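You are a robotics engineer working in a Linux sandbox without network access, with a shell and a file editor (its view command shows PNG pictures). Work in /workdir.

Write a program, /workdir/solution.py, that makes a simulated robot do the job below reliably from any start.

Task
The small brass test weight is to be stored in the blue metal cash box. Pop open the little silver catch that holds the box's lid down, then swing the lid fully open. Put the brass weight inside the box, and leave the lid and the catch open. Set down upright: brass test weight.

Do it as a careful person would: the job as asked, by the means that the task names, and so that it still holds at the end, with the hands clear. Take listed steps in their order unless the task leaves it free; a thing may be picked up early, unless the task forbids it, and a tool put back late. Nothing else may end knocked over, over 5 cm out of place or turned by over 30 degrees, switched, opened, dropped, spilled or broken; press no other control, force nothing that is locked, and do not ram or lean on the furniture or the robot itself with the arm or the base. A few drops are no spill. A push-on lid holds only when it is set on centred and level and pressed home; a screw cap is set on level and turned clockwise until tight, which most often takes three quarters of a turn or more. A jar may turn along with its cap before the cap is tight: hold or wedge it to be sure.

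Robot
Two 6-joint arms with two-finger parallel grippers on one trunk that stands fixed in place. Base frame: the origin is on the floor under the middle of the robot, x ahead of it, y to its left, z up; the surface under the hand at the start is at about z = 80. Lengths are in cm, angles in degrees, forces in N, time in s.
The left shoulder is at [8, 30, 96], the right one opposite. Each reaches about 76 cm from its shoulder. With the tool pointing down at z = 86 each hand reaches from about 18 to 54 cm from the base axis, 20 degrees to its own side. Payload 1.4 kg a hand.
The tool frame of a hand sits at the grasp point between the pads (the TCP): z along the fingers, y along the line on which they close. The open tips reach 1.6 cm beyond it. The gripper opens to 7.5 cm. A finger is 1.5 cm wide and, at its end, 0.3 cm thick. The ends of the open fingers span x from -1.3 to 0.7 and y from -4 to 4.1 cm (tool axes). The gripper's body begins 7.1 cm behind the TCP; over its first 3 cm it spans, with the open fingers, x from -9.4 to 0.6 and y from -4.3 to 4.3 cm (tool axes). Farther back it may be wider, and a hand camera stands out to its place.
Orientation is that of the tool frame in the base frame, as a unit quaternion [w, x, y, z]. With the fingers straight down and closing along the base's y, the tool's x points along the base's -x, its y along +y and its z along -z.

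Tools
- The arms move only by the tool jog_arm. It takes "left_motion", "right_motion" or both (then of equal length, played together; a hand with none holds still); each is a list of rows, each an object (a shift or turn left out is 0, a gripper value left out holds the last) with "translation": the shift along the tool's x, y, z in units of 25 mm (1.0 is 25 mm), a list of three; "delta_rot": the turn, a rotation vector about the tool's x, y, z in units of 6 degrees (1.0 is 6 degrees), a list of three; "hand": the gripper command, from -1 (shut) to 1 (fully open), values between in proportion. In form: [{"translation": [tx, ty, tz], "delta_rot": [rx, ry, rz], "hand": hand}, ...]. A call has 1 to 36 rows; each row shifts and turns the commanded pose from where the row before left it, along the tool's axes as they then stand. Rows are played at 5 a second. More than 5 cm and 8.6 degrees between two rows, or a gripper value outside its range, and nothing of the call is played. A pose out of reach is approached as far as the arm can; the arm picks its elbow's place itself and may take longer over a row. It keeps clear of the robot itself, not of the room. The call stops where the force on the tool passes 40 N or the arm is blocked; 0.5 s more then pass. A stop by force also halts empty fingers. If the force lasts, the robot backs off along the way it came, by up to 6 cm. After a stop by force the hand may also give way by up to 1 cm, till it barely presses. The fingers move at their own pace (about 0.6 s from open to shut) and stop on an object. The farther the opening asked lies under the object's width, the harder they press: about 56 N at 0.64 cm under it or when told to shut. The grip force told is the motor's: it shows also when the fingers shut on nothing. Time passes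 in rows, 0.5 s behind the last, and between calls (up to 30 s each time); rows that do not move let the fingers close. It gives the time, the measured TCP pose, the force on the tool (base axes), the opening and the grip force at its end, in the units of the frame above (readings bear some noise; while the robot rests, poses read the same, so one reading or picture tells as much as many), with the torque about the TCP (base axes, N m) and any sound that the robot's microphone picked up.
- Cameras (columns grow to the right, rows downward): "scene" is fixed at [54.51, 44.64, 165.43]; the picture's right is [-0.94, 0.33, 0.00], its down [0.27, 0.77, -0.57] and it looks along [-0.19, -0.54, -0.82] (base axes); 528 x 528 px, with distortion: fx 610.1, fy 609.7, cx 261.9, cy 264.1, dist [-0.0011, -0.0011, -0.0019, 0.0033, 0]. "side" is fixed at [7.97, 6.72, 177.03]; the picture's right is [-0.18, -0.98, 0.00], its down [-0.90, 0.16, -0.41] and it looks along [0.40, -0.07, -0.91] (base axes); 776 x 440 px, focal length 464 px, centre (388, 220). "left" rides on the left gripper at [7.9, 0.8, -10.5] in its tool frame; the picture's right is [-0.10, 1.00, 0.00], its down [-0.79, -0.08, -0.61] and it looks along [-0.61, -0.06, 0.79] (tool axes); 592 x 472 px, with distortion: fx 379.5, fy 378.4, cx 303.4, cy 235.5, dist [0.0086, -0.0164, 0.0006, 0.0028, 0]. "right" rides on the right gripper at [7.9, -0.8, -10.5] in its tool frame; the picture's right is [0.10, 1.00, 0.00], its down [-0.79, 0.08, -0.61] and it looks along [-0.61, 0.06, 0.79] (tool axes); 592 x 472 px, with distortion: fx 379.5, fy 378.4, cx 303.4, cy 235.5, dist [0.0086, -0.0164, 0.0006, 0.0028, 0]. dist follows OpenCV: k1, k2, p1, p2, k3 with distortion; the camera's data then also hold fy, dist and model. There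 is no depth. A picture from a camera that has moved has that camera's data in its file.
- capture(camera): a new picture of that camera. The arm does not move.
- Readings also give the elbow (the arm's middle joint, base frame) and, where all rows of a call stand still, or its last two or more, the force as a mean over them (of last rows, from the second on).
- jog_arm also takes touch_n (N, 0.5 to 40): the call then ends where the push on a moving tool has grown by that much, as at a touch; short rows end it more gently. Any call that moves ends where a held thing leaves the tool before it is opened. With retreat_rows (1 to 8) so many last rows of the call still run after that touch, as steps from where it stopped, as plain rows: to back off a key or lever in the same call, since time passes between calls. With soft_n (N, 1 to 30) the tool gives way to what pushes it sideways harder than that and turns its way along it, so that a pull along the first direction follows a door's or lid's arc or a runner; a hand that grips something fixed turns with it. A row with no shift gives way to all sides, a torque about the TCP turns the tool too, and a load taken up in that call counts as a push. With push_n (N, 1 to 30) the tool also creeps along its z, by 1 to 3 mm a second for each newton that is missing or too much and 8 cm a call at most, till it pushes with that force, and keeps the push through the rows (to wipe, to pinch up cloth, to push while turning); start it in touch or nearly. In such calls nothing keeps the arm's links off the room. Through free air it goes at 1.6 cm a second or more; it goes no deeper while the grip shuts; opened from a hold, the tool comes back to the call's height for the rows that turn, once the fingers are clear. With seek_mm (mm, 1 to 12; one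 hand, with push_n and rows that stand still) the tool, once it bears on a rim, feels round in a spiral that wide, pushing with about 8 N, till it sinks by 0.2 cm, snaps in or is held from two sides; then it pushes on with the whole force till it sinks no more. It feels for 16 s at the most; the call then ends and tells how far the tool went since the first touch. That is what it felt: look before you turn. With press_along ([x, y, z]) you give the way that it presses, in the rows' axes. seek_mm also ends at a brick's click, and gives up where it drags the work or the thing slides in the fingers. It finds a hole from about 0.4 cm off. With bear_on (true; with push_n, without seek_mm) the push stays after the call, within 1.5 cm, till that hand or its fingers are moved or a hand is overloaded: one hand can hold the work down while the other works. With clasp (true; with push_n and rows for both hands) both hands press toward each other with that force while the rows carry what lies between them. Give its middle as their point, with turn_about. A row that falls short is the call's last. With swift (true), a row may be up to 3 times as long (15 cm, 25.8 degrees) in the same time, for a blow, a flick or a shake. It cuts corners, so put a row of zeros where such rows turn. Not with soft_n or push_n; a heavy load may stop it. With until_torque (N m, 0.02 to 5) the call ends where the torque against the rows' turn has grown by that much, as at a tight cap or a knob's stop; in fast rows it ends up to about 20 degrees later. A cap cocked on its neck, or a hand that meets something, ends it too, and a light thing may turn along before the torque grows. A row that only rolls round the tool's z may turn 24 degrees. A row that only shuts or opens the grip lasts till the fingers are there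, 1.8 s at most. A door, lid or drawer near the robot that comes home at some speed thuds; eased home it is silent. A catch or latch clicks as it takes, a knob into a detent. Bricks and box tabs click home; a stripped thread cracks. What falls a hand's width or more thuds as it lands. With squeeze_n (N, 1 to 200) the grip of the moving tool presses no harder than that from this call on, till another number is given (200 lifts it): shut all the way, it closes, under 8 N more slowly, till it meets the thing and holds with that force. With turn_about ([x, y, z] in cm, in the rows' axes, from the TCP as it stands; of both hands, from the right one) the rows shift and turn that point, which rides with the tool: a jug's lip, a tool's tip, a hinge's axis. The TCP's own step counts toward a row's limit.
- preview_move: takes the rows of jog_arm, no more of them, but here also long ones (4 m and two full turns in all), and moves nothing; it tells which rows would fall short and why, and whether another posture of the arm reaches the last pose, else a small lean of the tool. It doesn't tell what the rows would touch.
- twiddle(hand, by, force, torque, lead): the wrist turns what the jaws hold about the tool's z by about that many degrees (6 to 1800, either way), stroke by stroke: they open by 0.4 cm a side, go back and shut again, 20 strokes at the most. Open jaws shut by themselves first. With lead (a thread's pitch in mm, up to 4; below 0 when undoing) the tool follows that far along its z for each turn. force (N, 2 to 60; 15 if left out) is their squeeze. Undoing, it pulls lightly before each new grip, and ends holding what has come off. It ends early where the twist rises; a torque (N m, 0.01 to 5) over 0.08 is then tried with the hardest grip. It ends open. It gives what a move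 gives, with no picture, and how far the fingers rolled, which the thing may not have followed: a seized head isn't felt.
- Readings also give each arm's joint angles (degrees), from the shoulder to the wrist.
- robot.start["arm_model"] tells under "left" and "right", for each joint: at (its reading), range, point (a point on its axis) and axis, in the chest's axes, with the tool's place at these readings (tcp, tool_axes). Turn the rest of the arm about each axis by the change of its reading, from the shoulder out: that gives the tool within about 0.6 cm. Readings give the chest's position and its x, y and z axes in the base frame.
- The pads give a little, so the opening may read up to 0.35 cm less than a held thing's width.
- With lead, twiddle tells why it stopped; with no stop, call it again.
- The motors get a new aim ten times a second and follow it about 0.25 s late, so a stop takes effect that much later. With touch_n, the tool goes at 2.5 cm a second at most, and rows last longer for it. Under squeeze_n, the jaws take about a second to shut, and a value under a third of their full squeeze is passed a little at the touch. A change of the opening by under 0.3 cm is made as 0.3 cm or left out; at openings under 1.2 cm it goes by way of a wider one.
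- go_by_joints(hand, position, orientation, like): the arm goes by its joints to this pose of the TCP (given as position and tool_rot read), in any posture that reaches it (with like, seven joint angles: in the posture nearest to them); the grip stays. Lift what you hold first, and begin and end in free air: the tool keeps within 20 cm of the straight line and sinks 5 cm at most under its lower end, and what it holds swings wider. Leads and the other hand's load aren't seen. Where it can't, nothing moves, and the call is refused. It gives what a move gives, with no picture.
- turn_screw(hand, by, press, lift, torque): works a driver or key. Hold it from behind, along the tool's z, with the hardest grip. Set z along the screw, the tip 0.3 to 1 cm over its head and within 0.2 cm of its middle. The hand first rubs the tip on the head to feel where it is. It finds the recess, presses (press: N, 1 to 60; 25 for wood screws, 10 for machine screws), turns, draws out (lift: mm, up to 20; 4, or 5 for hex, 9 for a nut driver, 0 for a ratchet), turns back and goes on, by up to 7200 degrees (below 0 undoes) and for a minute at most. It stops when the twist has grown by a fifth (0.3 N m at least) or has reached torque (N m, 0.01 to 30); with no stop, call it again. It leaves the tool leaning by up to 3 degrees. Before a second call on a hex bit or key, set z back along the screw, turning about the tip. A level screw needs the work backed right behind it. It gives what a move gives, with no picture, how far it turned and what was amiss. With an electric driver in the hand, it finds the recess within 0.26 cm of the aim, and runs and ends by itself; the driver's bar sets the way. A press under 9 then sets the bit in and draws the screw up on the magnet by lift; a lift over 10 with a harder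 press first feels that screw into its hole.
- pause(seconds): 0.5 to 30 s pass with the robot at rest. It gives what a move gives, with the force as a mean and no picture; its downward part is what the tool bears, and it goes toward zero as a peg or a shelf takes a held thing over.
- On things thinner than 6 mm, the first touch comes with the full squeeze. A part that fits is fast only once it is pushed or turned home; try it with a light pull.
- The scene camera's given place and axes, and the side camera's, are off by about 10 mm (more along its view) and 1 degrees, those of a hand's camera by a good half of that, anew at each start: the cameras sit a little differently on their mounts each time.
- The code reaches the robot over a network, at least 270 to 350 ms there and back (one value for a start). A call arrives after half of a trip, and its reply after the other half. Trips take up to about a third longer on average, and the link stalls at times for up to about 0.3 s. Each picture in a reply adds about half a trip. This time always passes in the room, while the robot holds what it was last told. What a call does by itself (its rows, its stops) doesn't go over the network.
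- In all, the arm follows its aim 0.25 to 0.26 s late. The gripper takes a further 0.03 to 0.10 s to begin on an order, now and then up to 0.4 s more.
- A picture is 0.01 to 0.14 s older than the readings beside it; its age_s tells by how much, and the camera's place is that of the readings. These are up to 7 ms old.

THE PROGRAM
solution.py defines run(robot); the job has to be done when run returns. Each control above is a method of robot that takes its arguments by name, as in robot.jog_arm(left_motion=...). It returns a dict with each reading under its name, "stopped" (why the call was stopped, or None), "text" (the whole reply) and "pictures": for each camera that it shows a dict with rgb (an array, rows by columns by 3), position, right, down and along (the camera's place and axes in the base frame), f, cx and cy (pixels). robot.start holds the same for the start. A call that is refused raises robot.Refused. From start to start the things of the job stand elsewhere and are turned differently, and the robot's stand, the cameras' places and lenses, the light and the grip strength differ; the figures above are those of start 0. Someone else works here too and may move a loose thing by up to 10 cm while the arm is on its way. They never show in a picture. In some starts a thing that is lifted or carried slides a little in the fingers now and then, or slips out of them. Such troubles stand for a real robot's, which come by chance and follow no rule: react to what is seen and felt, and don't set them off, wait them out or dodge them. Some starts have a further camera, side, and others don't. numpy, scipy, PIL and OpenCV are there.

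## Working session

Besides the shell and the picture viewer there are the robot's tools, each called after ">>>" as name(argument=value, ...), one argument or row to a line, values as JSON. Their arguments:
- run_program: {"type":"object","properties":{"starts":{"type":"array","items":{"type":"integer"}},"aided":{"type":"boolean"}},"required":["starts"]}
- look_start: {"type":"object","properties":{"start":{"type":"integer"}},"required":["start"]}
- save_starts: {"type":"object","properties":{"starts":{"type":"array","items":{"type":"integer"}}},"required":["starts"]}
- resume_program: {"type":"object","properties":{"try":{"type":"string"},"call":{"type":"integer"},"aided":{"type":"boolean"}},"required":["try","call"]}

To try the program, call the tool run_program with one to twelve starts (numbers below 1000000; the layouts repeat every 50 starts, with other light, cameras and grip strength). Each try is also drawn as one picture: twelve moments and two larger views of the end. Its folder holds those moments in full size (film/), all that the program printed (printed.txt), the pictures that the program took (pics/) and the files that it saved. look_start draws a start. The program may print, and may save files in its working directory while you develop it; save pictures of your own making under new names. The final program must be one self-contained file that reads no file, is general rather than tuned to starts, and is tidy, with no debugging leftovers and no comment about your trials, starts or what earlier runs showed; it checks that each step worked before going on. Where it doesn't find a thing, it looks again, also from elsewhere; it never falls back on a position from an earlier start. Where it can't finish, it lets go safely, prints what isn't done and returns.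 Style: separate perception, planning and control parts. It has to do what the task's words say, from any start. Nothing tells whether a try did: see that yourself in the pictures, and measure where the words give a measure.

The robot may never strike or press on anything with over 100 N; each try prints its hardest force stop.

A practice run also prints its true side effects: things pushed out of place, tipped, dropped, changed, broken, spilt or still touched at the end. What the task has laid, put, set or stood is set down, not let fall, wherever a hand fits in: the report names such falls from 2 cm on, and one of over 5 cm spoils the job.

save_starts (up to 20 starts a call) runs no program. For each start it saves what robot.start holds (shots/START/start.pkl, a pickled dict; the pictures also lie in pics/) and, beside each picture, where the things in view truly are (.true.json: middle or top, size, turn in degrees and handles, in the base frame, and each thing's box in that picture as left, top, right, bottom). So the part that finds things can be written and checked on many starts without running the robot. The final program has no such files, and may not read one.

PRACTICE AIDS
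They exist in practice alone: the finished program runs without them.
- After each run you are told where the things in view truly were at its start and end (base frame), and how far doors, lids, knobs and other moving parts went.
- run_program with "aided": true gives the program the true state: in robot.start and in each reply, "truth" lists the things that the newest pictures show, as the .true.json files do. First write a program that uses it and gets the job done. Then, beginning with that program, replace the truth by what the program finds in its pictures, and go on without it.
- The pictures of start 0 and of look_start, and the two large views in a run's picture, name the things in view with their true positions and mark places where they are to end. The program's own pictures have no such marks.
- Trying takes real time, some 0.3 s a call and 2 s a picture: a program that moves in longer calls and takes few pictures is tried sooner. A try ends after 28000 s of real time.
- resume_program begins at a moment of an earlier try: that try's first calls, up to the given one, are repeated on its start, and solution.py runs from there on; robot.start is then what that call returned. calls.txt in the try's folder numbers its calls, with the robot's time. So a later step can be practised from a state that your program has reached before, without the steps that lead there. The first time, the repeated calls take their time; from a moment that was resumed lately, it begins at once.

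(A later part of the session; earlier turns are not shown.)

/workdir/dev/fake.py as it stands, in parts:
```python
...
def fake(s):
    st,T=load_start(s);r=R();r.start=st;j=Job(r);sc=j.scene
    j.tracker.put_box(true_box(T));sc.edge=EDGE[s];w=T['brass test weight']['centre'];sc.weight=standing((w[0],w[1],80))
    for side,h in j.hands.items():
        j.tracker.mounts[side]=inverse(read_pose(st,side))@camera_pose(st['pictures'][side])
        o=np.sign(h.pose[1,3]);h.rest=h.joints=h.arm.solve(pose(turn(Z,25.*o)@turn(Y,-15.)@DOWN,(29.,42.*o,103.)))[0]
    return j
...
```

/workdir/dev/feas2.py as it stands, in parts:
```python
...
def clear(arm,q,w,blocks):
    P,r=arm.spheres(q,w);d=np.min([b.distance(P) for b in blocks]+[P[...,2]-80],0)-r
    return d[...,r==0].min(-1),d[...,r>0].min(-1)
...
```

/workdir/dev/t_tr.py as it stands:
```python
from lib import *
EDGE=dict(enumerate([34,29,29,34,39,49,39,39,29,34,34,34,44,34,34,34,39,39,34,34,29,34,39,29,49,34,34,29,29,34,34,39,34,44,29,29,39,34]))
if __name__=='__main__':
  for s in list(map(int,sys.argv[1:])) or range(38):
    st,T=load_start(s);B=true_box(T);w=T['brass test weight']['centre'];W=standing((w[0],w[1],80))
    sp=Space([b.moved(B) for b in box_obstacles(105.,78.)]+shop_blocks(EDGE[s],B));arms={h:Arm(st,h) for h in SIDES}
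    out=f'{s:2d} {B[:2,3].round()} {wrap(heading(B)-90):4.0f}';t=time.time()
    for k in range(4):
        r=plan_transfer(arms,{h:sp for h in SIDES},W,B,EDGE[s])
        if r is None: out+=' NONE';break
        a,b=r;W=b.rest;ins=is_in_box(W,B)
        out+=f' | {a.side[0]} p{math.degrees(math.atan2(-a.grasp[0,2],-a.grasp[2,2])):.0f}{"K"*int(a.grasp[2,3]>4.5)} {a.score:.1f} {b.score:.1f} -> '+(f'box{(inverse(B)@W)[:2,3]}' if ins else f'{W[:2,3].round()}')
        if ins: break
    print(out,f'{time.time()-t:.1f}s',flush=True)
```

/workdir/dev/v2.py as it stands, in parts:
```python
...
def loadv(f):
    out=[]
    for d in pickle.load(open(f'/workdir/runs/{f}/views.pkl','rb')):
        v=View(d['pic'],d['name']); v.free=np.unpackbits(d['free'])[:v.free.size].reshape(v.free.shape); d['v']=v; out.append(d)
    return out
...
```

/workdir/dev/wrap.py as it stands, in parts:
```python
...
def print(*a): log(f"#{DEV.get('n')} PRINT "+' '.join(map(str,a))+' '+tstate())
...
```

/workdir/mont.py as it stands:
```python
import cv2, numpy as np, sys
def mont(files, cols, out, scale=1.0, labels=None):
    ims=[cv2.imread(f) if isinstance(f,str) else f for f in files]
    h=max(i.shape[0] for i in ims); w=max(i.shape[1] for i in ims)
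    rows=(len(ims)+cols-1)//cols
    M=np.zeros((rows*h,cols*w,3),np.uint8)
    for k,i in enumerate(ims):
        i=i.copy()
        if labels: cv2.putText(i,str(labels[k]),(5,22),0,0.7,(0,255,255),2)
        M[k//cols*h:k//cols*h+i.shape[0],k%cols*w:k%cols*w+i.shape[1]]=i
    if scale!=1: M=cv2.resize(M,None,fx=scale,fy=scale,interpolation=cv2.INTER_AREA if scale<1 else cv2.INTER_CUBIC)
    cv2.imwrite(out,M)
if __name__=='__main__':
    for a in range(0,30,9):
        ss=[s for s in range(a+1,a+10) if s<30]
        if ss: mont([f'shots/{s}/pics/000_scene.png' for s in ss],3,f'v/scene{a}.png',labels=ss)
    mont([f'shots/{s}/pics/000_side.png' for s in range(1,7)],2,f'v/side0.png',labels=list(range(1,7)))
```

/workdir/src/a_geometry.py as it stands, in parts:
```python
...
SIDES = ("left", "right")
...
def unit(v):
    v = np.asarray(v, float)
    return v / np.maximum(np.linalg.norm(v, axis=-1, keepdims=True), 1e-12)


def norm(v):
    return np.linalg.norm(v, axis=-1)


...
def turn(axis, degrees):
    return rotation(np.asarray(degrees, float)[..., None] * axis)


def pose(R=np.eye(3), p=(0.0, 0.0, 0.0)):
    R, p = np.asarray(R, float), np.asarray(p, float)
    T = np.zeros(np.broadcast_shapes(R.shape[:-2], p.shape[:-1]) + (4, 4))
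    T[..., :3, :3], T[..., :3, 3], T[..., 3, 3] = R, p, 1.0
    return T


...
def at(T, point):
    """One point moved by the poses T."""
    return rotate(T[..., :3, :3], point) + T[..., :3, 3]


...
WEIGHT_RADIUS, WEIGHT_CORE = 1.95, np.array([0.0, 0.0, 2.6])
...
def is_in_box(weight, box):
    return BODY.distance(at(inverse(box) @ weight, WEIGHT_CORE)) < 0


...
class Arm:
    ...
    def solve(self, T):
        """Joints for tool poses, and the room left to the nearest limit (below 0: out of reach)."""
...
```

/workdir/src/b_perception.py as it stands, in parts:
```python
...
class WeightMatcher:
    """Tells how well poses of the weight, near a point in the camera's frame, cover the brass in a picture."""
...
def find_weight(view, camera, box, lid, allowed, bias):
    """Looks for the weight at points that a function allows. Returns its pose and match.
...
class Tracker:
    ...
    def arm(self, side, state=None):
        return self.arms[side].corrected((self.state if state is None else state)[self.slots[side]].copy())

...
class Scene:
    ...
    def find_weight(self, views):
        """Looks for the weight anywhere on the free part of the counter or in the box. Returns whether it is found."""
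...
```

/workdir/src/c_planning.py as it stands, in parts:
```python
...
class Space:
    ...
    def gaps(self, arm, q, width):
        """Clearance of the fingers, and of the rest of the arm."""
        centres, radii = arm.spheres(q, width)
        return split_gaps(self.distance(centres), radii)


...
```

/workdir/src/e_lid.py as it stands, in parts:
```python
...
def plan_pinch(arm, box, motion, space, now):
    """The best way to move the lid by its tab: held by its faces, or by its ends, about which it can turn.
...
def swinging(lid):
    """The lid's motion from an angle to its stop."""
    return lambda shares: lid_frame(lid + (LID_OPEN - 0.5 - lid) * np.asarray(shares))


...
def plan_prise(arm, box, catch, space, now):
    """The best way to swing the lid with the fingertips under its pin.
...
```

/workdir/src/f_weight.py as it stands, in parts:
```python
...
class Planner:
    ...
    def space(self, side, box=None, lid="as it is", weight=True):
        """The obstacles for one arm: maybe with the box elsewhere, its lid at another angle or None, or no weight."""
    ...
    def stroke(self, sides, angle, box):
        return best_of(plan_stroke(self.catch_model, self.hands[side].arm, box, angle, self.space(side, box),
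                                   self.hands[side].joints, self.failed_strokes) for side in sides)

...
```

```bash
cd /workdir; grep -E "^#(1[7-9]|2[0-9]|30|17[0-9]|18[0-9]|19[01]|20[0-9]|21[0-9]) " runs/015_start10/log.txt | sed 's/ w43.7,28.1,83.0\/0//' | cut -c1-170
```

```text
#17 see_box r BAD s0.43 c0.31 d0.70 sur0.8 box[ 58.82 -18.39  83.14] lid0.0
#18 play r tip[ 6.38 -6.37 11.76] lag[0.1  0.13 0.28] w7.52 T[c0.0 l-0.0 b58.6,-18.1,83.0]
#19 see_box r ok s0.54 c0.30 d0.63 sur1.9 box[ 58.95 -18.25  83.09] lid0.0
#20 play r tip[ 6.47 -6.56 11.81] lag[-0.03 -0.08  0.34] w7.52 T[c0.0 l-0.0 b58.6,-18.1,83.0]
#21 play r tip[ 6.48 -7.81  9.49] lag[0.1  0.11 0.64] w7.52 T[c0.0 l-0.0 b58.6,-18.1,83.0]
#22 play r tip[ 6.63 -7.89  9.06] lag[ 0.09 -0.31  0.86] w7.52 T[c0.0 l-0.0 b58.6,-18.1,83.0]
#23 play r tip[ 6.73 -7.81  9.11] lag[ 0.16 -0.54  0.97] w7.52 T[c0.0 l-0.0 b58.6,-18.1,83.0]
#24 play r tip[ 6.64 -7.87  9.05] lag[ 0.05 -0.6   0.88] w7.52 T[c0.0 l-0.0 b58.6,-18.1,83.0]
#25 play r tip[ 6.66 -7.81  9.12] lag[-0.03 -0.6   0.86] w7.52 T[c0.0 l-0.0 b58.6,-18.1,83.0]
#26 play r tip[ 6.86 -7.9   9.07] lag[-0.01 -0.5   0.06] w7.52 T[c0.0 l-0.0 b58.6,-18.1,83.0]
#27 play r tip[ 6.91 -7.9   9.07] lag[ 0.03 -0.5   0.06] w5.08 T[c0.0 l-0.0 b58.5,-18.1,83.0]
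#28 play r tip[ 4.71 -8.24  9.05] lag[ 0.77 -0.58 -0.29] w5.04 T[c0.0 l-0.0 b57.7,-18.8,76.0]
#29 play r tip[ 1.42 -7.77  9.2 ] lag[ 0.58 -0.37  0.61] w5.0 T[c0.0 l-0.0 b56.1,-19.7,65.0]
#30 PRINT A step failed: the right arm was stopped: stopped in row 7 (right hand): the held thing left the tool; the commanded pose is now the measured one. T[c0.0 l-0.0 
#170 play r tip[ 6.06 -6.07  9.84] lag[-0.41  0.36 -1.32] w7.48 T[c80.0 l-0.0 b54.6,-19.5,62.0]
#171 see_box r ok s0.53 c0.35 d0.64 sur0.7 box[ 55.71 -19.92  61.01] lid0.0
#172 play r tip[ 6.   -5.98  9.73] lag[-0.2   0.46 -1.36] w7.48 T[c80.0 l-0.0 b54.6,-19.5,62.0]
#173 play r tip[ 6.04 -6.02  9.86] lag[-0.15  0.45 -1.33] w7.48 T[c80.0 l-0.0 b54.6,-19.5,62.0]
#174 play r tip[ 5.96 -5.92  9.79] lag[-0.39  0.57 -3.14] w7.48 T[c80.0 l-0.0 b54.6,-19.5,62.0]
#175 play r tip[ 6.75 -7.16  9.22] lag[-0.07  0.64  0.7 ] w7.48 T[c80.0 l-0.0 b54.7,-19.5,62.0]
#176 play r tip[ 6.98 -7.81  9.23] lag[0.29 0.31 0.89] w7.48 T[c80.0 l-0.0 b54.8,-19.5,61.0]
#177 play r tip[ 6.95 -7.88  9.23] lag[0.66 0.   1.14] w7.48 T[c80.0 l-0.0 b54.8,-19.5,61.0]
#178 play r tip[ 6.9  -7.86  9.23] lag[ 0.77 -0.08  1.47] w7.48 T[c80.0 l-0.0 b54.8,-19.5,61.0]
#179 play r tip[ 6.93 -7.89  9.25] lag[ 0.76 -0.12  1.51] w7.48 T[c80.0 l-0.0 b54.8,-19.5,61.0]
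#180 play r tip[ 6.12 -8.51  8.79] lag[ 0.23 -0.56  0.93] w7.48 T[c80.0 l-0.0 b54.8,-19.5,61.0]
#181 play r tip[ 6.12 -8.73  8.51] lag[ 0.24 -0.78  0.65] w4.88 T[c80.0 l-0.0 b54.7,-19.6,61.0]
#182 play r tip[ 7.57 -7.76  8.33] lag[-1.87 -1.45 -1.34] w4.8 T[c80.0 l-0.0 b54.4,-19.4,65.0]
#183 play r tip[10.13 -5.93  8.07] lag[-1.61 -1.06 -0.51] w4.76 T[c80.0 l-0.0 b54.4,-18.1,74.0]
#184 play r tip[11.36 -4.58  8.26] lag[-0.97  0.66 -2.52] w4.76 T[c80.0 l0.4 b54.1,-17.1,77.0]
#185 play r tip[11.46 -4.52  8.17] lag[-0.23  1.34 -2.64] w4.76 T[c80.0 l-0.0 b54.0,-16.9,78.0]
#186 play r tip[11.43 -4.57  8.21] lag[-0.25  1.3  -2.59] w4.76 T[c80.0 l-0.0 b54.0,-16.9,78.0]
#187 play r tip[11.18 -4.82  8.03] lag[-0.25 -0.24 -0.18] w4.76 T[c80.0 l-0.0 b54.0,-16.9,78.0]
#188 play r tip[11.16 -5.09  7.67] lag[-0.27 -0.49 -0.55] w7.44 T[c80.0 l-0.0 b54.0,-16.9,78.0]
#189 play r tip[ 9.96 -3.32  9.75] lag[-0.76  0.05 -3.14] w7.44 T[c80.0 l-0.0 b53.9,-16.9,78.0]
#189 swing right w5.0 legs1 -0.4 T[c80.0 l-0.0 b53.9,-16.9,78.0]
#190 play r tip[-4.82 -6.33 16.55] lag[ 0.15  0.59 -2.95] w7.44 T[c80.0 l-0.0 b53.7,-17.2,78.0]
#191 see_box r ok s0.85 c0.50 d0.71 sur2.7 box[ 54.77 -17.81  77.9 ] lid0.0
#191 drag_box home[4.8,6] T[c80.0 l-0.0 b53.7,-17.2,78.0]
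#200 play r tip[ 6.46 -7.39  8.91] lag[-0.21  0.67  0.14] w7.44 T[c80.0 l-0.0 b53.8,-17.2,78.0]
#201 play r tip[ 6.38 -7.93  8.9 ] lag[-0.28  0.12  0.12] w5.0 T[c80.0 l-0.0 b53.8,-17.2,78.0]
#202 play r tip[ 6.41 -7.    9.16] lag[-0.22 -0.08 -2.99] w5.0 T[c80.0 l0.4 b52.9,-17.3,78.0]
#203 play r tip[ 6.3  -5.61 13.71] lag[-0.27  0.06 -1.46] w5.0 T[c80.0 l17.4 b52.6,-17.3,78.0]
#204 play r tip[ 6.29 -4.23 16.47] lag[-0.23 -0.08 -0.98] w5.0 T[c80.0 l28.5 b52.6,-17.3,78.0]
#205 play r tip[ 6.26 -2.59 18.7 ] lag[-0.2  -0.32 -0.73] w5.0 T[c80.0 l38.3 b52.6,-17.3,78.0]
#206 play r tip[ 6.31 -0.52 20.54] lag[-0.11 -0.46 -0.49] w5.0 T[c80.0 l48.1 b52.6,-17.3,78.0]
#207 play r tip[ 6.36  1.88 22.08] lag[-0.02 -0.5  -0.16] w5.0 T[c80.0 l58.2 b52.5,-17.2,78.0]
#208 play r tip[ 6.54  4.38 23.1 ] lag[ 0.21 -0.61  0.12] w5.0 T[c80.0 l67.5 b52.3,-17.0,77.0]
#209 play r tip[ 6.58  6.97 23.71] lag[ 0.31 -0.72  0.45] w5.0 T[c80.0 l77.1 b52.3,-17.0,77.0]
#210 play r tip[ 6.8   9.44 23.84] lag[ 0.44 -0.83  2.15] w5.0 T[c80.0 l85.7 b52.2,-16.9,77.0]
#211 play r tip[ 6.99 12.19 23.54] lag[ 0.7  -0.73  2.41] w5.04 T[c80.0 l95.8 b52.2,-16.8,76.0]
#212 play r tip[ 6.97 12.87 23.38] lag[ 0.8  -0.13  1.42] w5.04 T[c80.0 l98.5 b52.2,-16.8,76.0]
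#213 play r tip[ 6.9  12.8  23.36] lag[1.02 0.05 1.55] w5.04 T[c80.0 l98.5 b52.2,-16.8,76.0]
#214 play r tip[ 6.83 12.74 23.35] lag[ 0.95 -0.01  1.42] w5.04 T[c80.0 l98.5 b52.2,-16.8,76.0]
#215 play r tip[ 6.8  12.31 23.43] lag[-0.03 -0.43  0.01] w5.04 T[c80.0 l96.7 b52.2,-16.8,76.0]
#216 play r tip[ 7.18 12.3  21.9 ] lag[ 0.31 -0.44 -1.48] w7.44 T[c80.0 l96.3 b52.2,-16.8,76.0]
#217 play r tip[ 6.56 15.83 18.06] lag[ 0.41 -0.59 -3.31] w7.44 T[c80.0 l96.3 b52.2,-16.8,76.0]
#217 swing right w5.0 legs1 -0.5 T[c80.0 l96.3 b52.2,-16.8,76.0]
#218 play r tip[-7.86  2.98 31.72] lag[ 0.76  1.55 -1.7 ] w7.44 T[c80.0 l96.3 b52.2,-16.8,76.0]
#219 see_box r ok s0.59 c0.65 d0.48 sur3.1 box[ 53.03 -17.39  75.87] lid95.0
```

```bash
cd /workdir; grep -E "^#(25[0-9]|26[0-2]|27[3-9]|28[0-9]|29[0-1]) " runs/015_start12/log.txt | sed 's/c80.0 l105.0 b50.5,-4.7,58.0//' | cut -c1-170; cat dev/v6.py; cat dev/v2.py
```

```text
#250 play r tip[-44.12  -1.28  21.97] lag[ 0.33  0.49 -0.06] w7.48 T[ w50.3,21.8,83.0/0]
#251 play r tip[18.02 16.6  12.23] lag[-0.22  0.2   0.23] w7.48 T[ w50.3,21.8,83.0/0]
#252  weight right 0.78 [52.08 22.26 82.63] up1
#253 play r tip[24.18 13.    7.39] lag[0.22 0.03 0.43] w7.48 T[ w50.3,21.8,83.0/0]
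#254  weight right 0.82 [50.61 21.89 83.35] up1
#255 play r tip[22.88 14.55  4.75] lag[-0.19 -0.03 -1.12] w7.48 T[ w50.3,21.8,83.0/0]
#256 play r tip[23.   14.37  5.51] lag[-0.15 -0.04 -1.06] w7.48 T[ w50.3,21.8,83.0/0]
#257 play r tip[23.07 14.32  5.71] lag[-0.09 -0.08 -0.86] w2.28 T[ w50.3,21.8,83.0/0]
#258 play r tip[22.97 14.05  5.76] lag[-0.11 -0.11 -1.35] w2.28 T[ w50.2,21.8,83.1/0]
#259 play r tip[22.35 14.58  5.78] lag[-0.71 -0.03 -2.82] w2.28 T[ w49.7,21.2,83.1/1]
#260 play r tip[22.14 14.38  5.9 ] lag[-0.9   0.35 -2.8 ] w2.28 T[ w49.5,21.0,83.1/2]
#261 PRINT A step failed: the right arm was stopped: stopped in row 4 (right hand): the held thing left the tool; the commanded pose is now the measured one. T[ w49.3,20.
#262 play r tip[22.91 14.4   8.19] lag[-0.65  0.02 -2.65] w0.0 T[ w49.3,20.8,83.0/0]
#273  weight right 0.90 [50.47 20.83 82.84] up1
#274 play r tip[20.98 13.67  4.49] lag[-0.9  -0.04 -2.38] w7.51 T[ w49.3,20.8,83.0/0]
#275  weight right 0.87 [50.22 20.9  83.46] up1
#276 play r tip[20.84 13.82  3.53] lag[-1.12 -0.39 -2.51] w7.51 T[ w49.3,20.8,83.0/0]
#277 play r tip[21.13 14.28  3.83] lag[-1.29 -0.19 -3.4 ] w7.51 T[ w49.3,20.8,83.0/0]
#278 play r tip[21.69 14.36  4.66] lag[-1.   -0.17 -3.23] w7.51 T[ w49.3,20.8,83.0/0]
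#279 play r tip[21.73 14.35  4.98] lag[-0.81  0.04 -3.19] w7.51 T[ w49.3,20.8,83.0/0]
#280 play r tip[21.77 14.34  5.11] lag[-0.78  0.03 -3.07] w2.35 T[ w49.3,20.7,83.1/0]
#281 play r tip[21.7 14.1  5.1] lag[-0.21  0.17 -2.26] w2.35 T[ w49.3,20.7,83.1/0]
#282 play r tip[20.67 14.59  5.28] lag[-1.22  0.25 -3.33] w2.35 T[ w48.6,19.8,83.2/4]
#283 play r tip[20.6  14.12  5.44] lag[-1.36  0.46 -3.52] w2.35 T[ w48.8,19.6,83.2/4]
#284 play r tip[21.5  14.53  6.31] lag[-0.52  0.19 -2.4 ] w2.35 T[ w49.3,20.5,84.0/2]
#285 play r tip[21.3  14.05  5.35] lag[-0.59  0.38 -3.36] w2.35 T[ w49.2,20.2,83.1/2]
#286 play r tip[19.22 15.98  7.46] lag[-0.67  0.04 -3.33] w2.35 T[ w46.6,19.3,85.3/3]
#287 play r tip[16.8  17.67  9.88] lag[-0.66 -0.1  -3.29] w2.35 T[ w43.9,18.3,87.7/2]
#288 play r tip[17.06 17.67 10.49] lag[-0.51 -0.05 -2.97] w2.35 T[ w44.1,18.5,88.4/2]
#289 play r tip[16.58 17.44  9.8 ] lag[-0.82 -0.04 -3.38] w2.35 T[ w43.8,18.0,87.7/2]
#290 play r tip[17.04 17.61 11.33] lag[-0.37 -0.15 -1.97] w2.35 T[ w44.1,18.4,89.3/1]
#290 pick_up r p-57K -2.7 [50.13 20.48] w2.35 strain[ 0.08 -3.   -0.82 -5.    1.75 -0.19] T[ w44.1,18.4,89.3/1]
#291  load 0.74 shift[-0.38  0.1  -0.22] turn[ 0.   -0.71 -0.  ] T[ w44.1,18.4,89.3/1]
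from v2 import *
f=sys.argv[1];ns=list(map(int,sys.argv[2:]));ims=[];L=[]
for d in loadv(f):
    if d['n'] in ns:
        T=d.get('rel'); lid=d.get('lid',0)
        ims.append(cv2.resize(show(d['v'],T,box_blocks(lid)+box_fittings(lid) if T is not None else ()),(592,472)));L.append(d['n'])
mont(ims,3 if len(ims)>4 else 2,'/workdir/v/a.png',labels=L)
from lib import *
def loadv(f):
    out=[]
    for d in pickle.load(open(f'/workdir/runs/{f}/views.pkl','rb')):
        v=View(d['pic'],d['name']); v.free=np.unpackbits(d['free'])[:v.free.size].reshape(v.free.shape); d['v']=v; out.append(d)
    return out
def crop(v,T,blocks,centre=(0,-9,6.3),half=3.6,px=440,draw=True):
    c=v.project(np.array([centre],float),T)[0]; s=half*v.focal[0]/at(T,centre)[2]; k=px/(2*s)
    up=v.project(np.array([centre],float)+[0,0.3,1],T)[0]-c; a=math.atan2(up[0],-up[1]); R=k*np.array([[math.cos(a),math.sin(a)],[-math.sin(a),math.cos(a)]])
    M=np.c_[R,px/2-R@c]
    im=cv2.warpAffine((255*(v.rgb[...,::-1]/255)**.7).astype(np.uint8),M,(px,px),flags=cv2.INTER_CUBIC)
    if draw:
        o=block_outline(blocks,inverse(T)[:3,3],.15)
        for u in v.project(o.points,T): cv2.circle(im,tuple(int(round(x)) for x in M@[*u,1]),1,(0,0,255),-1)
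    return im
if __name__=='__main__':
    V=[d for d in loadv('010_start20') if 'pred' in d]
    mont([crop(d['v'],d['rel'],(SHUT_BOX,TAB,PIN)+CATCH) for d in V],4,'/workdir/v/a.png')
```

```bash
cd /workdir/dev; python3 v6.py 015_start12 240 316 318 321; cp ../v/a.png ../v/b.png; grep see_box ../runs/015_start3/log.txt | tail -12; python3 v6.py 015_start3 103 126 149
```

```text
#70 see_box r ok s0.71 c0.63 d0.74 sur3.9 box[ 46.89  -2.36 -87.04] lid0.0
#73 see_box r ok s0.62 c0.43 d0.76 sur2.0 box[ 46.76  -2.28 -86.95] lid0.0
#75 see_box r ok s0.95 c0.43 d0.80 sur1.2 box[ 46.78  -2.3  -86.93] lid0.0
#103 see_box r ok s0.73 c0.59 d0.84 sur1.5 box[ 47.08  -2.42 -88.18] lid100.0
#106 see_box r ok s0.75 c0.40 d0.48 sur2.2 box[ 47.1   -2.55 -88.57] lid100.0
#108 see_box r ok s0.90 c0.43 d0.58 sur0.9 box[ 47.11  -2.59 -88.64] lid100.0
#126 see_box r ok s0.77 c0.57 d0.70 sur1.1 box[ 46.75  -2.42 -88.13] lid100.0
#129 see_box r ok s0.54 c0.31 d0.59 sur0.6 box[ 46.73  -2.43 -88.06] lid100.0
#131 see_box r ok s0.51 c0.28 d0.70 sur0.4 box[ 46.95  -2.64 -88.05] lid100.0
#149 see_box r ok s0.77 c0.62 d0.74 sur1.5 box[ 47.1   -2.46 -88.32] lid105.0
#152 see_box l ok s0.78 c0.62 d0.66 sur2.0 box[ 46.97  -2.81 -88.21] lid105.0
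#170 see_box l ok s0.63 c0.34 d0.55 sur1.2 box[ 47.04  -2.72 -88.04] lid105.0
```

View /workdir/v/b.png

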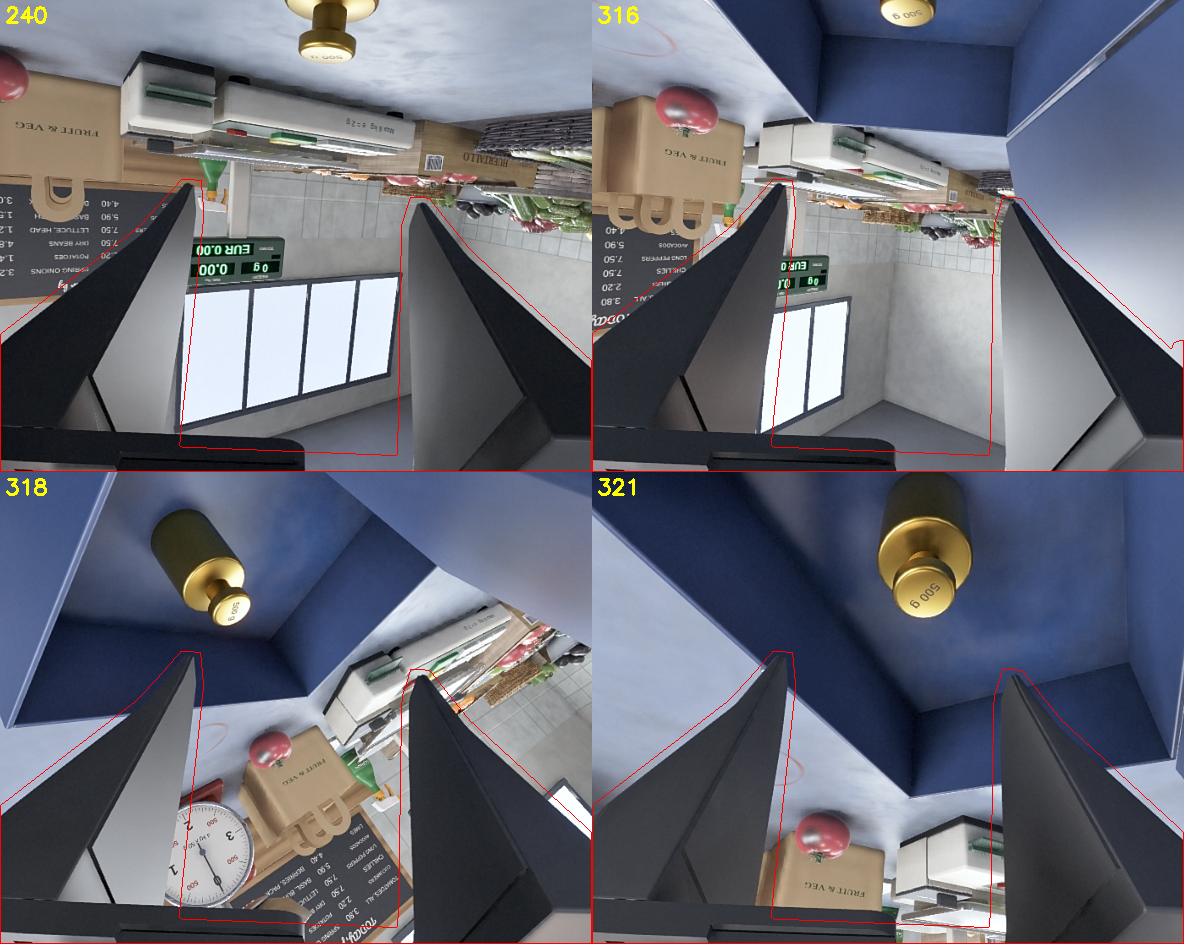

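View /workdir/v/a.png

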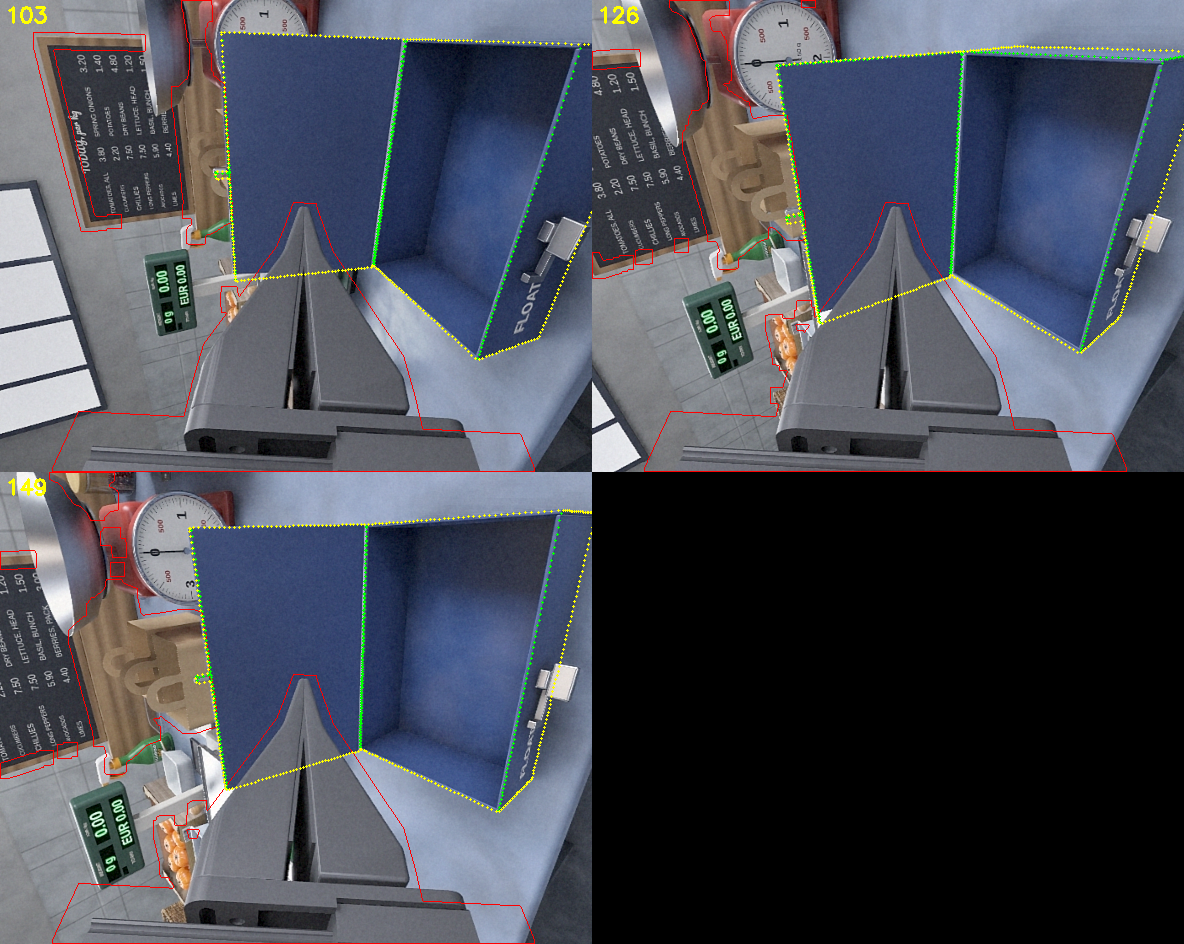

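```bash
cd /workdir/dev; cat fake.py lib.py ed.py; ls; cat o5.py | head -40; python3 -c "
import pickle
s=pickle.load(open('../shots/0/start.pkl','rb'));print(s['arm_model']['right']['range'])"
```

```text
from lib import *
from t_tr import EDGE
class R:
    Refused=KeyError
def fake(s):
    st,T=load_start(s);r=R();r.start=st;j=Job(r);sc=j.scene
    j.tracker.put_box(true_box(T));sc.edge=EDGE[s];w=T['brass test weight']['centre'];sc.weight=standing((w[0],w[1],80))
    for side,h in j.hands.items():
        j.tracker.mounts[side]=inverse(read_pose(st,side))@camera_pose(st['pictures'][side])
        o=np.sign(h.pose[1,3]);h.rest=h.joints=h.arm.solve(pose(turn(Z,25.*o)@turn(Y,-15.)@DOWN,(29.,42.*o,103.)))[0]
    return j
def mstr(r): return f"{'stay' if r[0] is None else (r[0][:2,3].round(1).tolist(),round(heading(r[0])))} {r[1]}"
if __name__=='__main__':
  for s in map(int,sys.argv[1:]):
    j=fake(s);sc=j.scene;t=time.time();out=f'{s}'
    def mv(m):
        if m is not None: sc.note_touch();j.tracker.move_box(m);sc.note_seen()
    r=j.planner.place_for_catch();out+=f' catch {mstr(r)} {time.time()-t:.0f}s';mv(r[0])
    h=j.hands[r[1]];h.width=0
    for c in (0,78):
        q=j.planner.look(h,box_sight(sc.box,0,c),h.arm.solve(sc.box@j.planner.stroke([h.side],min(c,52),sc.box).hover)[0],.02)
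        out+=f' asp{catch_aspect((inverse(sc.box)@j.tracker.camera(h.side,q))[:3,3]):.1f}'
    sc.catch=78;t=time.time()
    r=j.planner.place_for_lid();out+=f' lid {mstr(r)} {time.time()-t:.0f}s';mv(r[0])
    sc.lid=105;d=j.planner.drag(SIDES,pose(turn(Z,8),(1,1,0)));out+=f' tow {d.side[0]} {d.score:.1f} home {norm(sc.home[:3,3]):.1f} {heading(sc.home):.0f}'
    print(out,flush=True)
import sys,pickle,json,glob,os,time; sys.path.insert(0,'/workdir'); sys.path.insert(0,'/workdir/dev')
os.environ.setdefault('OMP_NUM_THREADS','1'); os.environ.setdefault('OPENBLAS_NUM_THREADS','1')
for _f in sorted(glob.glob('/workdir/src/*.py')): exec(compile(open(_f).read(),_f,'exec'))
from mont import mont
np.set_printoptions(suppress=True,precision=2,linewidth=200)
def load_start(s):
    st=pickle.load(open(f'/workdir/shots/{s}/start.pkl','rb'));T={}
    for f in glob.glob(f'/workdir/shots/{s}/pics/*.true.json'):
        for t in json.load(open(f))['things']: T[t['name']]=t
    return st,T
def true_box(T):
    y=np.array(T['float box lid']['pivot'][:2])-T['float box catch']['pivot'][:2]
    return pose(turn(Z,math.degrees(math.atan2(y[1],y[0]))-90),[*T['float box']['centre'][:2],80])
def read_pose(r,h):
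    w,x,y,z=r[h+'_tool_rot']; return pose(Rotation.from_quat([x,y,z,w]).as_matrix(),r[h+'_position'])
def show(view,T=None,blocks=(),k=1,mask=True):
    im=cv2.resize((255*(view.rgb[...,::-1]/255)**.75).astype(np.uint8),None,fx=k,fy=k,interpolation=cv2.INTER_CUBIC)
    if mask: cv2.drawContours(im,[c*k for c in cv2.findContours(1-view.free,cv2.RETR_LIST,cv2.CHAIN_APPROX_NONE)[0]],-1,(0,0,255),1)
    if T is not None:
        o=block_outline(blocks,inverse(T)[:3,3],.4)
        for u,r in zip(view.project(o.points,T),o.rim): cv2.circle(im,tuple(int((v+.5)*k) for v in u),1,(0,255,255) if r else (0,255,0),-1)
    return im
def sub(path, a, b, n=1):
    path='/workdir/src/'+{'a':'a_geometry','b':'b_perception','c':'c_planning','d':'d_catch','e':'e_lid','f':'f_weight','g':'g_control','h':'h_job'}[path]+'.py'
    s=open(path).read(); assert s.count(a)>=1,(path,a); open(path,'w').write(s.replace(a,b,n))
def between(path, a, b, new):
    path='/workdir/src/'+{'a':'a_geometry','b':'b_perception','c':'c_planning','d':'d_catch','e':'e_lid','f':'f_weight','g':'g_control','h':'h_job'}[path]+'.py'
    s=open(path).read(); i=s.index(a); j=s.index(b,i+1); open(path,'w').write(s[:i]+new+s[j:])
Ts.pkl
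a1.py
a2.py
a3.py
base0.py
e1.py
e2.py
e3.py
ed.py
err.pkl
f1.py
fake.py
feas.py
feas2.py
g1.py
g2.py
g3.py
gt010.pkl
kin.py
lib.py
o1.py
o2.py
o3.py
o4.py
o5.py
ov.py
ov2.py
prof.py
rel.pkl
t1.py
t_box.py
t_catch.py
t_lid.py
t_mv.py
t_tr.py
t_trk.py
t_w.py
tab2.py
v1.py
v2.py
v3.py
v4.py
v5.py
v6.py
v7.py
v8.py
viz.py
w1.py
w2.py
wrap.py
x1.py
x2.py
x3.py
x4.py
from fake import *
for s in map(int,sys.argv[1:]):
    j=fake(s);sc=j.scene;sc.catch=78;P=j.planner;out=f'{s}'
    for side in SIDES:
        h=j.hands[side];sp=P.space(side,sc.box,None)
        p=plan_prise(h.arm,sc.box,78.,sp,h.joints);q=plan_pinch(h.arm,sc.box,swinging(0.),sp,h.joints)
        out+=f' | {side[0]} pinch{q.score:6.1f}'+(f' prise{p.score:5.1f} z{p.legs[0][0][:3,2]} end z{p.legs[1][-1][:3,2]} tip{at(p.legs[1][-1],TIP)}' if p and p.score>-30 else '')
    print(out,flush=True)
[[-148.0, 173.0], [-88.0, 118.0], [0.0, 0.0], [2.0, 175.0], [-88.0, 88.0], [2.0, 178.0], [-118.0, 118.0]]
```

```bash
cd /workdir/dev; cat > o6.py <<'E'
from fake import *
j=fake(int(sys.argv[1]));sc=j.scene;sc.catch=78;P=j.planner
for mv in [(0,0,0),(0,1.5,-5),(0.5,3,-11),(0,0,-10),(0,0,-20),(0,2,-20)]:
    box=sc.box@pose(turn(Z,mv[2]),(mv[0],mv[1],0))
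    h=j.hands['right'];sp=P.space('right',box,None)
    p=plan_prise(h.arm,box,78.,sp,h.joints);q=plan_pinch(h.arm,box,swinging(0.),sp,h.joints)
    path=np.r_[[p.hover],p.legs[0],p.legs[1][::6],[p.leave]]
    qq,room=h.arm.solve(box@path);f,r=sp.gaps(h.arm,qq,0.)
    print(mv,f'prise {p.score:.1f} pinch {q.score:.1f}','z',p.legs[0][0][:3,2],'\n room',room,'\n rest',r,'\n q',qq[1])
    h=j.hands['left'];sp=P.space('left',box,None)
    p=plan_prise(h.arm,box,78.,sp,h.joints);q=plan_pinch(h.arm,box,swinging(0.),sp,h.joints);print(' left',p and p.score,q.score)
    print(' stroke',[round(P.stroke([s],52.,box).score,1) for s in SIDES])
E
python3 o6.py 36
```

```text
(0, 0, 0) prise -14.3 pinch -19.8 z [ 0.98  0.13 -0.16] 
 room [ 2.74 20.31 19.08 17.92 16.88 16.   15.2  15.2  12.32 13.22 19.19 30.19 31.99 34.86 38.93 38.1  36.17] 
 rest [0.39 0.39 0.44 0.49 0.54 0.58 0.62 0.62 1.5  3.89 4.   4.   4.   4.   4.   4.   4.  ] 
 q [  6.6   75.21  49.83 -20.22  37.61  44.04]
 left None -81.03498567519974
 stroke [np.float64(-7.5), np.float64(-1.7)]
(0, 1.5, -5) prise -2.6 pinch -5.0 z [ 0.92  0.19 -0.33] 
 room [ 7.55 23.92 23.32 22.69 22.08 21.52 20.95 20.95 17.5  14.49 13.08 14.97 18.13 22.27 25.37 29.92 29.07] 
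 rest [2.27 1.63 1.68 1.72 1.74 1.86 2.1  2.1  4.   4.   4.   4.   4.   4.   4.   4.   4.  ] 
 q [ 7.36 71.52 52.94 -4.81 42.59 75.26]
 left None -69.00325958241535
 stroke [np.float64(-7.4), np.float64(-1.3)]
(0.5, 3, -11) prise -1.1 pinch -4.9 z [ 0.89  0.35 -0.3 ] 
 room [12.2  26.62 26.06 25.53 25.08 24.73 24.44 24.44 23.76 25.18 29.42 35.48 33.31 31.04 28.83 26.66 28.01] 
 rest [2.12 2.12 2.73 3.07 3.09 3.08 3.12 3.12 4.   4.   4.   4.   4.   4.   4.   4.   4.  ] 
 q [ 7.67 71.97 55.12 -8.15 38.65 80.9 ]
 left -422.19946817476955 -61.72647649185787
 stroke [np.float64(-7.3), np.float64(-1.4)]
(0, 0, -10) prise -1.9 pinch -4.9 z [ 0.89  0.19 -0.41] 
 room [ 8.98 23.96 22.75 21.61 20.57 19.67 18.86 18.86 15.7  15.57 19.01 26.92 36.71 37.56 37.52 38.19 40.33] 
 rest [2.57 1.9  1.97 2.03 2.14 2.31 2.54 2.54 4.   4.   4.   4.   4.   4.   4.   4.   4.  ] 
 q [ 7.02 69.09 52.98  1.64 48.35 70.46]
 left None -96.79332096723758
 stroke [np.float64(-7.4), np.float64(-1.5)]
(0, 0, -20) prise -1.1 pinch -4.9 z [ 0.88  0.36 -0.31] 
 room [30.02 33.11 33.99 34.82 35.61 36.35 37.05 37.05 34.08 29.98 27.45 28.14 30.69 35.   37.54 34.95 36.53] 
 rest [2.17 2.17 2.9  3.21 3.24 3.26 3.36 3.36 4.   4.   4.   4.   4.   4.   4.   4.   4.  ] 
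 q [  5.49  67.19  65.79 -16.95  44.15  84.89]
 left -1008.5367295738824 -112.03909982908841
 stroke [np.float64(-7.4), np.float64(-1.2)]
(0, 2, -20) prise -1.1 pinch -4.9 z [ 0.85  0.44 -0.3 ] 
 room [29.27 36.28 36.55 36.8  37.03 37.24 37.31 37.31 35.86 34.75 35.51 36.05 34.43 32.76 31.18 29.62 31.28] 
 rest [2.16 2.16 2.76 3.37 3.98 4.   4.   4.   4.   4.   4.   4.   4.   4.   4.   4.   4.  ] 
 q [  6.2   67.29  65.27 -14.83  40.    81.72]
 left -347.56418603797346 -94.40541594432517
 stroke [np.float64(-7.3), np.float64(-1.4)]
```

```bash
cd /workdir/dev; cat > w3.py <<'E'
from v2 import *
import lib
rows=[]
old=WeightMatcher.fit;got=[]
def fit(s,*a):
    r=old(s,*a);got.append(r[1]);return r
WeightMatcher.fit=fit
for f in sorted(glob.glob('/workdir/runs/01[45]_*')):
    for d in loadv(os.path.basename(f)):
        if d['kind']=='weight' and d['W'] is not None:
            got.clear();c=at(d['W'],WEIGHT_CORE)
            W,m=find_weight(d['v'],d['camera'],d['box'],d['lid'],lambda p:norm(p-c)<5,0.1)
            if not got: continue
            k=int(np.argmax(got))//2*2
            t=d['truth'].get('brass test weight',{}).get('centre',[0,0,0])
            ray=unit(d['camera'][:3,3]-c)
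            rows.append((os.path.basename(f)[4:],d['n'],d['name'],got[k],got[k+1],math.degrees(math.asin(ray[2])),norm(c[:2]-t[:2]),is_in_box(d['W'],d['box'])))
for r in sorted(rows,key=lambda r:r[3]-r[4])[:28]: print('%s %d %s up%.2f ly%.2f elev%.0f err%.1f in%d'%r)
print(len(rows))
for r in sorted(rows,key=lambda r:r[3])[:12]: print('%s %d %s up%.2f ly%.2f elev%.0f err%.1f in%d'%r)
E
time python3 w3.py
```

```text
start12 316 right up0.48 ly0.63 elev34 err4.3 in1
start12 240 right up0.55 ly0.64 elev22 err7.4 in0
start4 12 scene up0.81 ly0.85 elev39 err3.0 in0
start3 12 scene up0.90 ly0.93 elev39 err1.1 in0
start1 12 scene up0.91 ly0.93 elev43 err0.7 in0
start12 318 right up0.88 ly0.89 elev42 err1.9 in1
start6 144 left up0.79 ly0.81 elev39 err1.2 in1
start8 100 right up0.90 ly0.91 elev45 err1.7 in0
start5 126 left up0.91 ly0.92 elev39 err0.6 in1
start5 12 scene up0.86 ly0.87 elev45 err0.4 in0
start19 12 scene up0.88 ly0.89 elev46 err1.9 in0
start4 150 left up0.89 ly0.89 elev41 err0.4 in1
start6 110 left up0.90 ly0.91 elev35 err0.8 in0
start12 249 scene up0.87 ly0.87 elev43 err1.0 in0
start7 153 right up0.92 ly0.92 elev41 err0.6 in1
start12 12 scene up0.94 ly0.94 elev45 err0.8 in0
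start7 151 right up0.92 ly0.92 elev43 err0.8 in1
start15 146 left up0.82 ly0.82 elev45 err1.1 in1
start8 98 right up0.90 ly0.90 elev48 err1.7 in0
start26 154 right up0.92 ly0.93 elev41 err0.6 in1
start1 148 left up0.90 ly0.90 elev46 err1.0 in1
start1 111 left up0.93 ly0.93 elev47 err0.4 in0
start17 145 right up0.93 ly0.92 elev44 err1.1 in1
start3 185 left up0.84 ly0.83 elev58 err0.3 in1
start19 153 right up0.93 ly0.93 elev42 err0.4 in1
start2 144 left up0.92 ly0.91 elev44 err0.5 in1
start11 136 left up0.93 ly0.92 elev37 err1.3 in1
start8 12 scene up0.90 ly0.89 elev48 err0.5 in0
103
start12 316 right up0.48 ly0.63 elev34 err4.3 in1
start12 240 right up0.55 ly0.64 elev22 err7.4 in0
start12 252 right up0.78 ly0.76 elev26 err1.8 in0
start6 144 left up0.79 ly0.81 elev39 err1.2 in1
start13 12 side up0.80 ly0.65 elev77 err1.1 in0
start1 12 side up0.81 ly0.68 elev76 err0.5 in0
start4 12 scene up0.81 ly0.85 elev39 err3.0 in0
start15 146 left up0.82 ly0.82 elev45 err1.1 in1
start12 254 right up0.82 ly0.72 elev19 err0.3 in0
start10 121 side up0.83 ly0.71 elev68 err0.9 in0
start10 39 side up0.83 ly0.71 elev68 err0.5 in0
start10 137 side up0.83 ly0.71 elev68 err1.0 in0
real	0m8.757s
user	0m8.119s
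sys	0m0.421s
```

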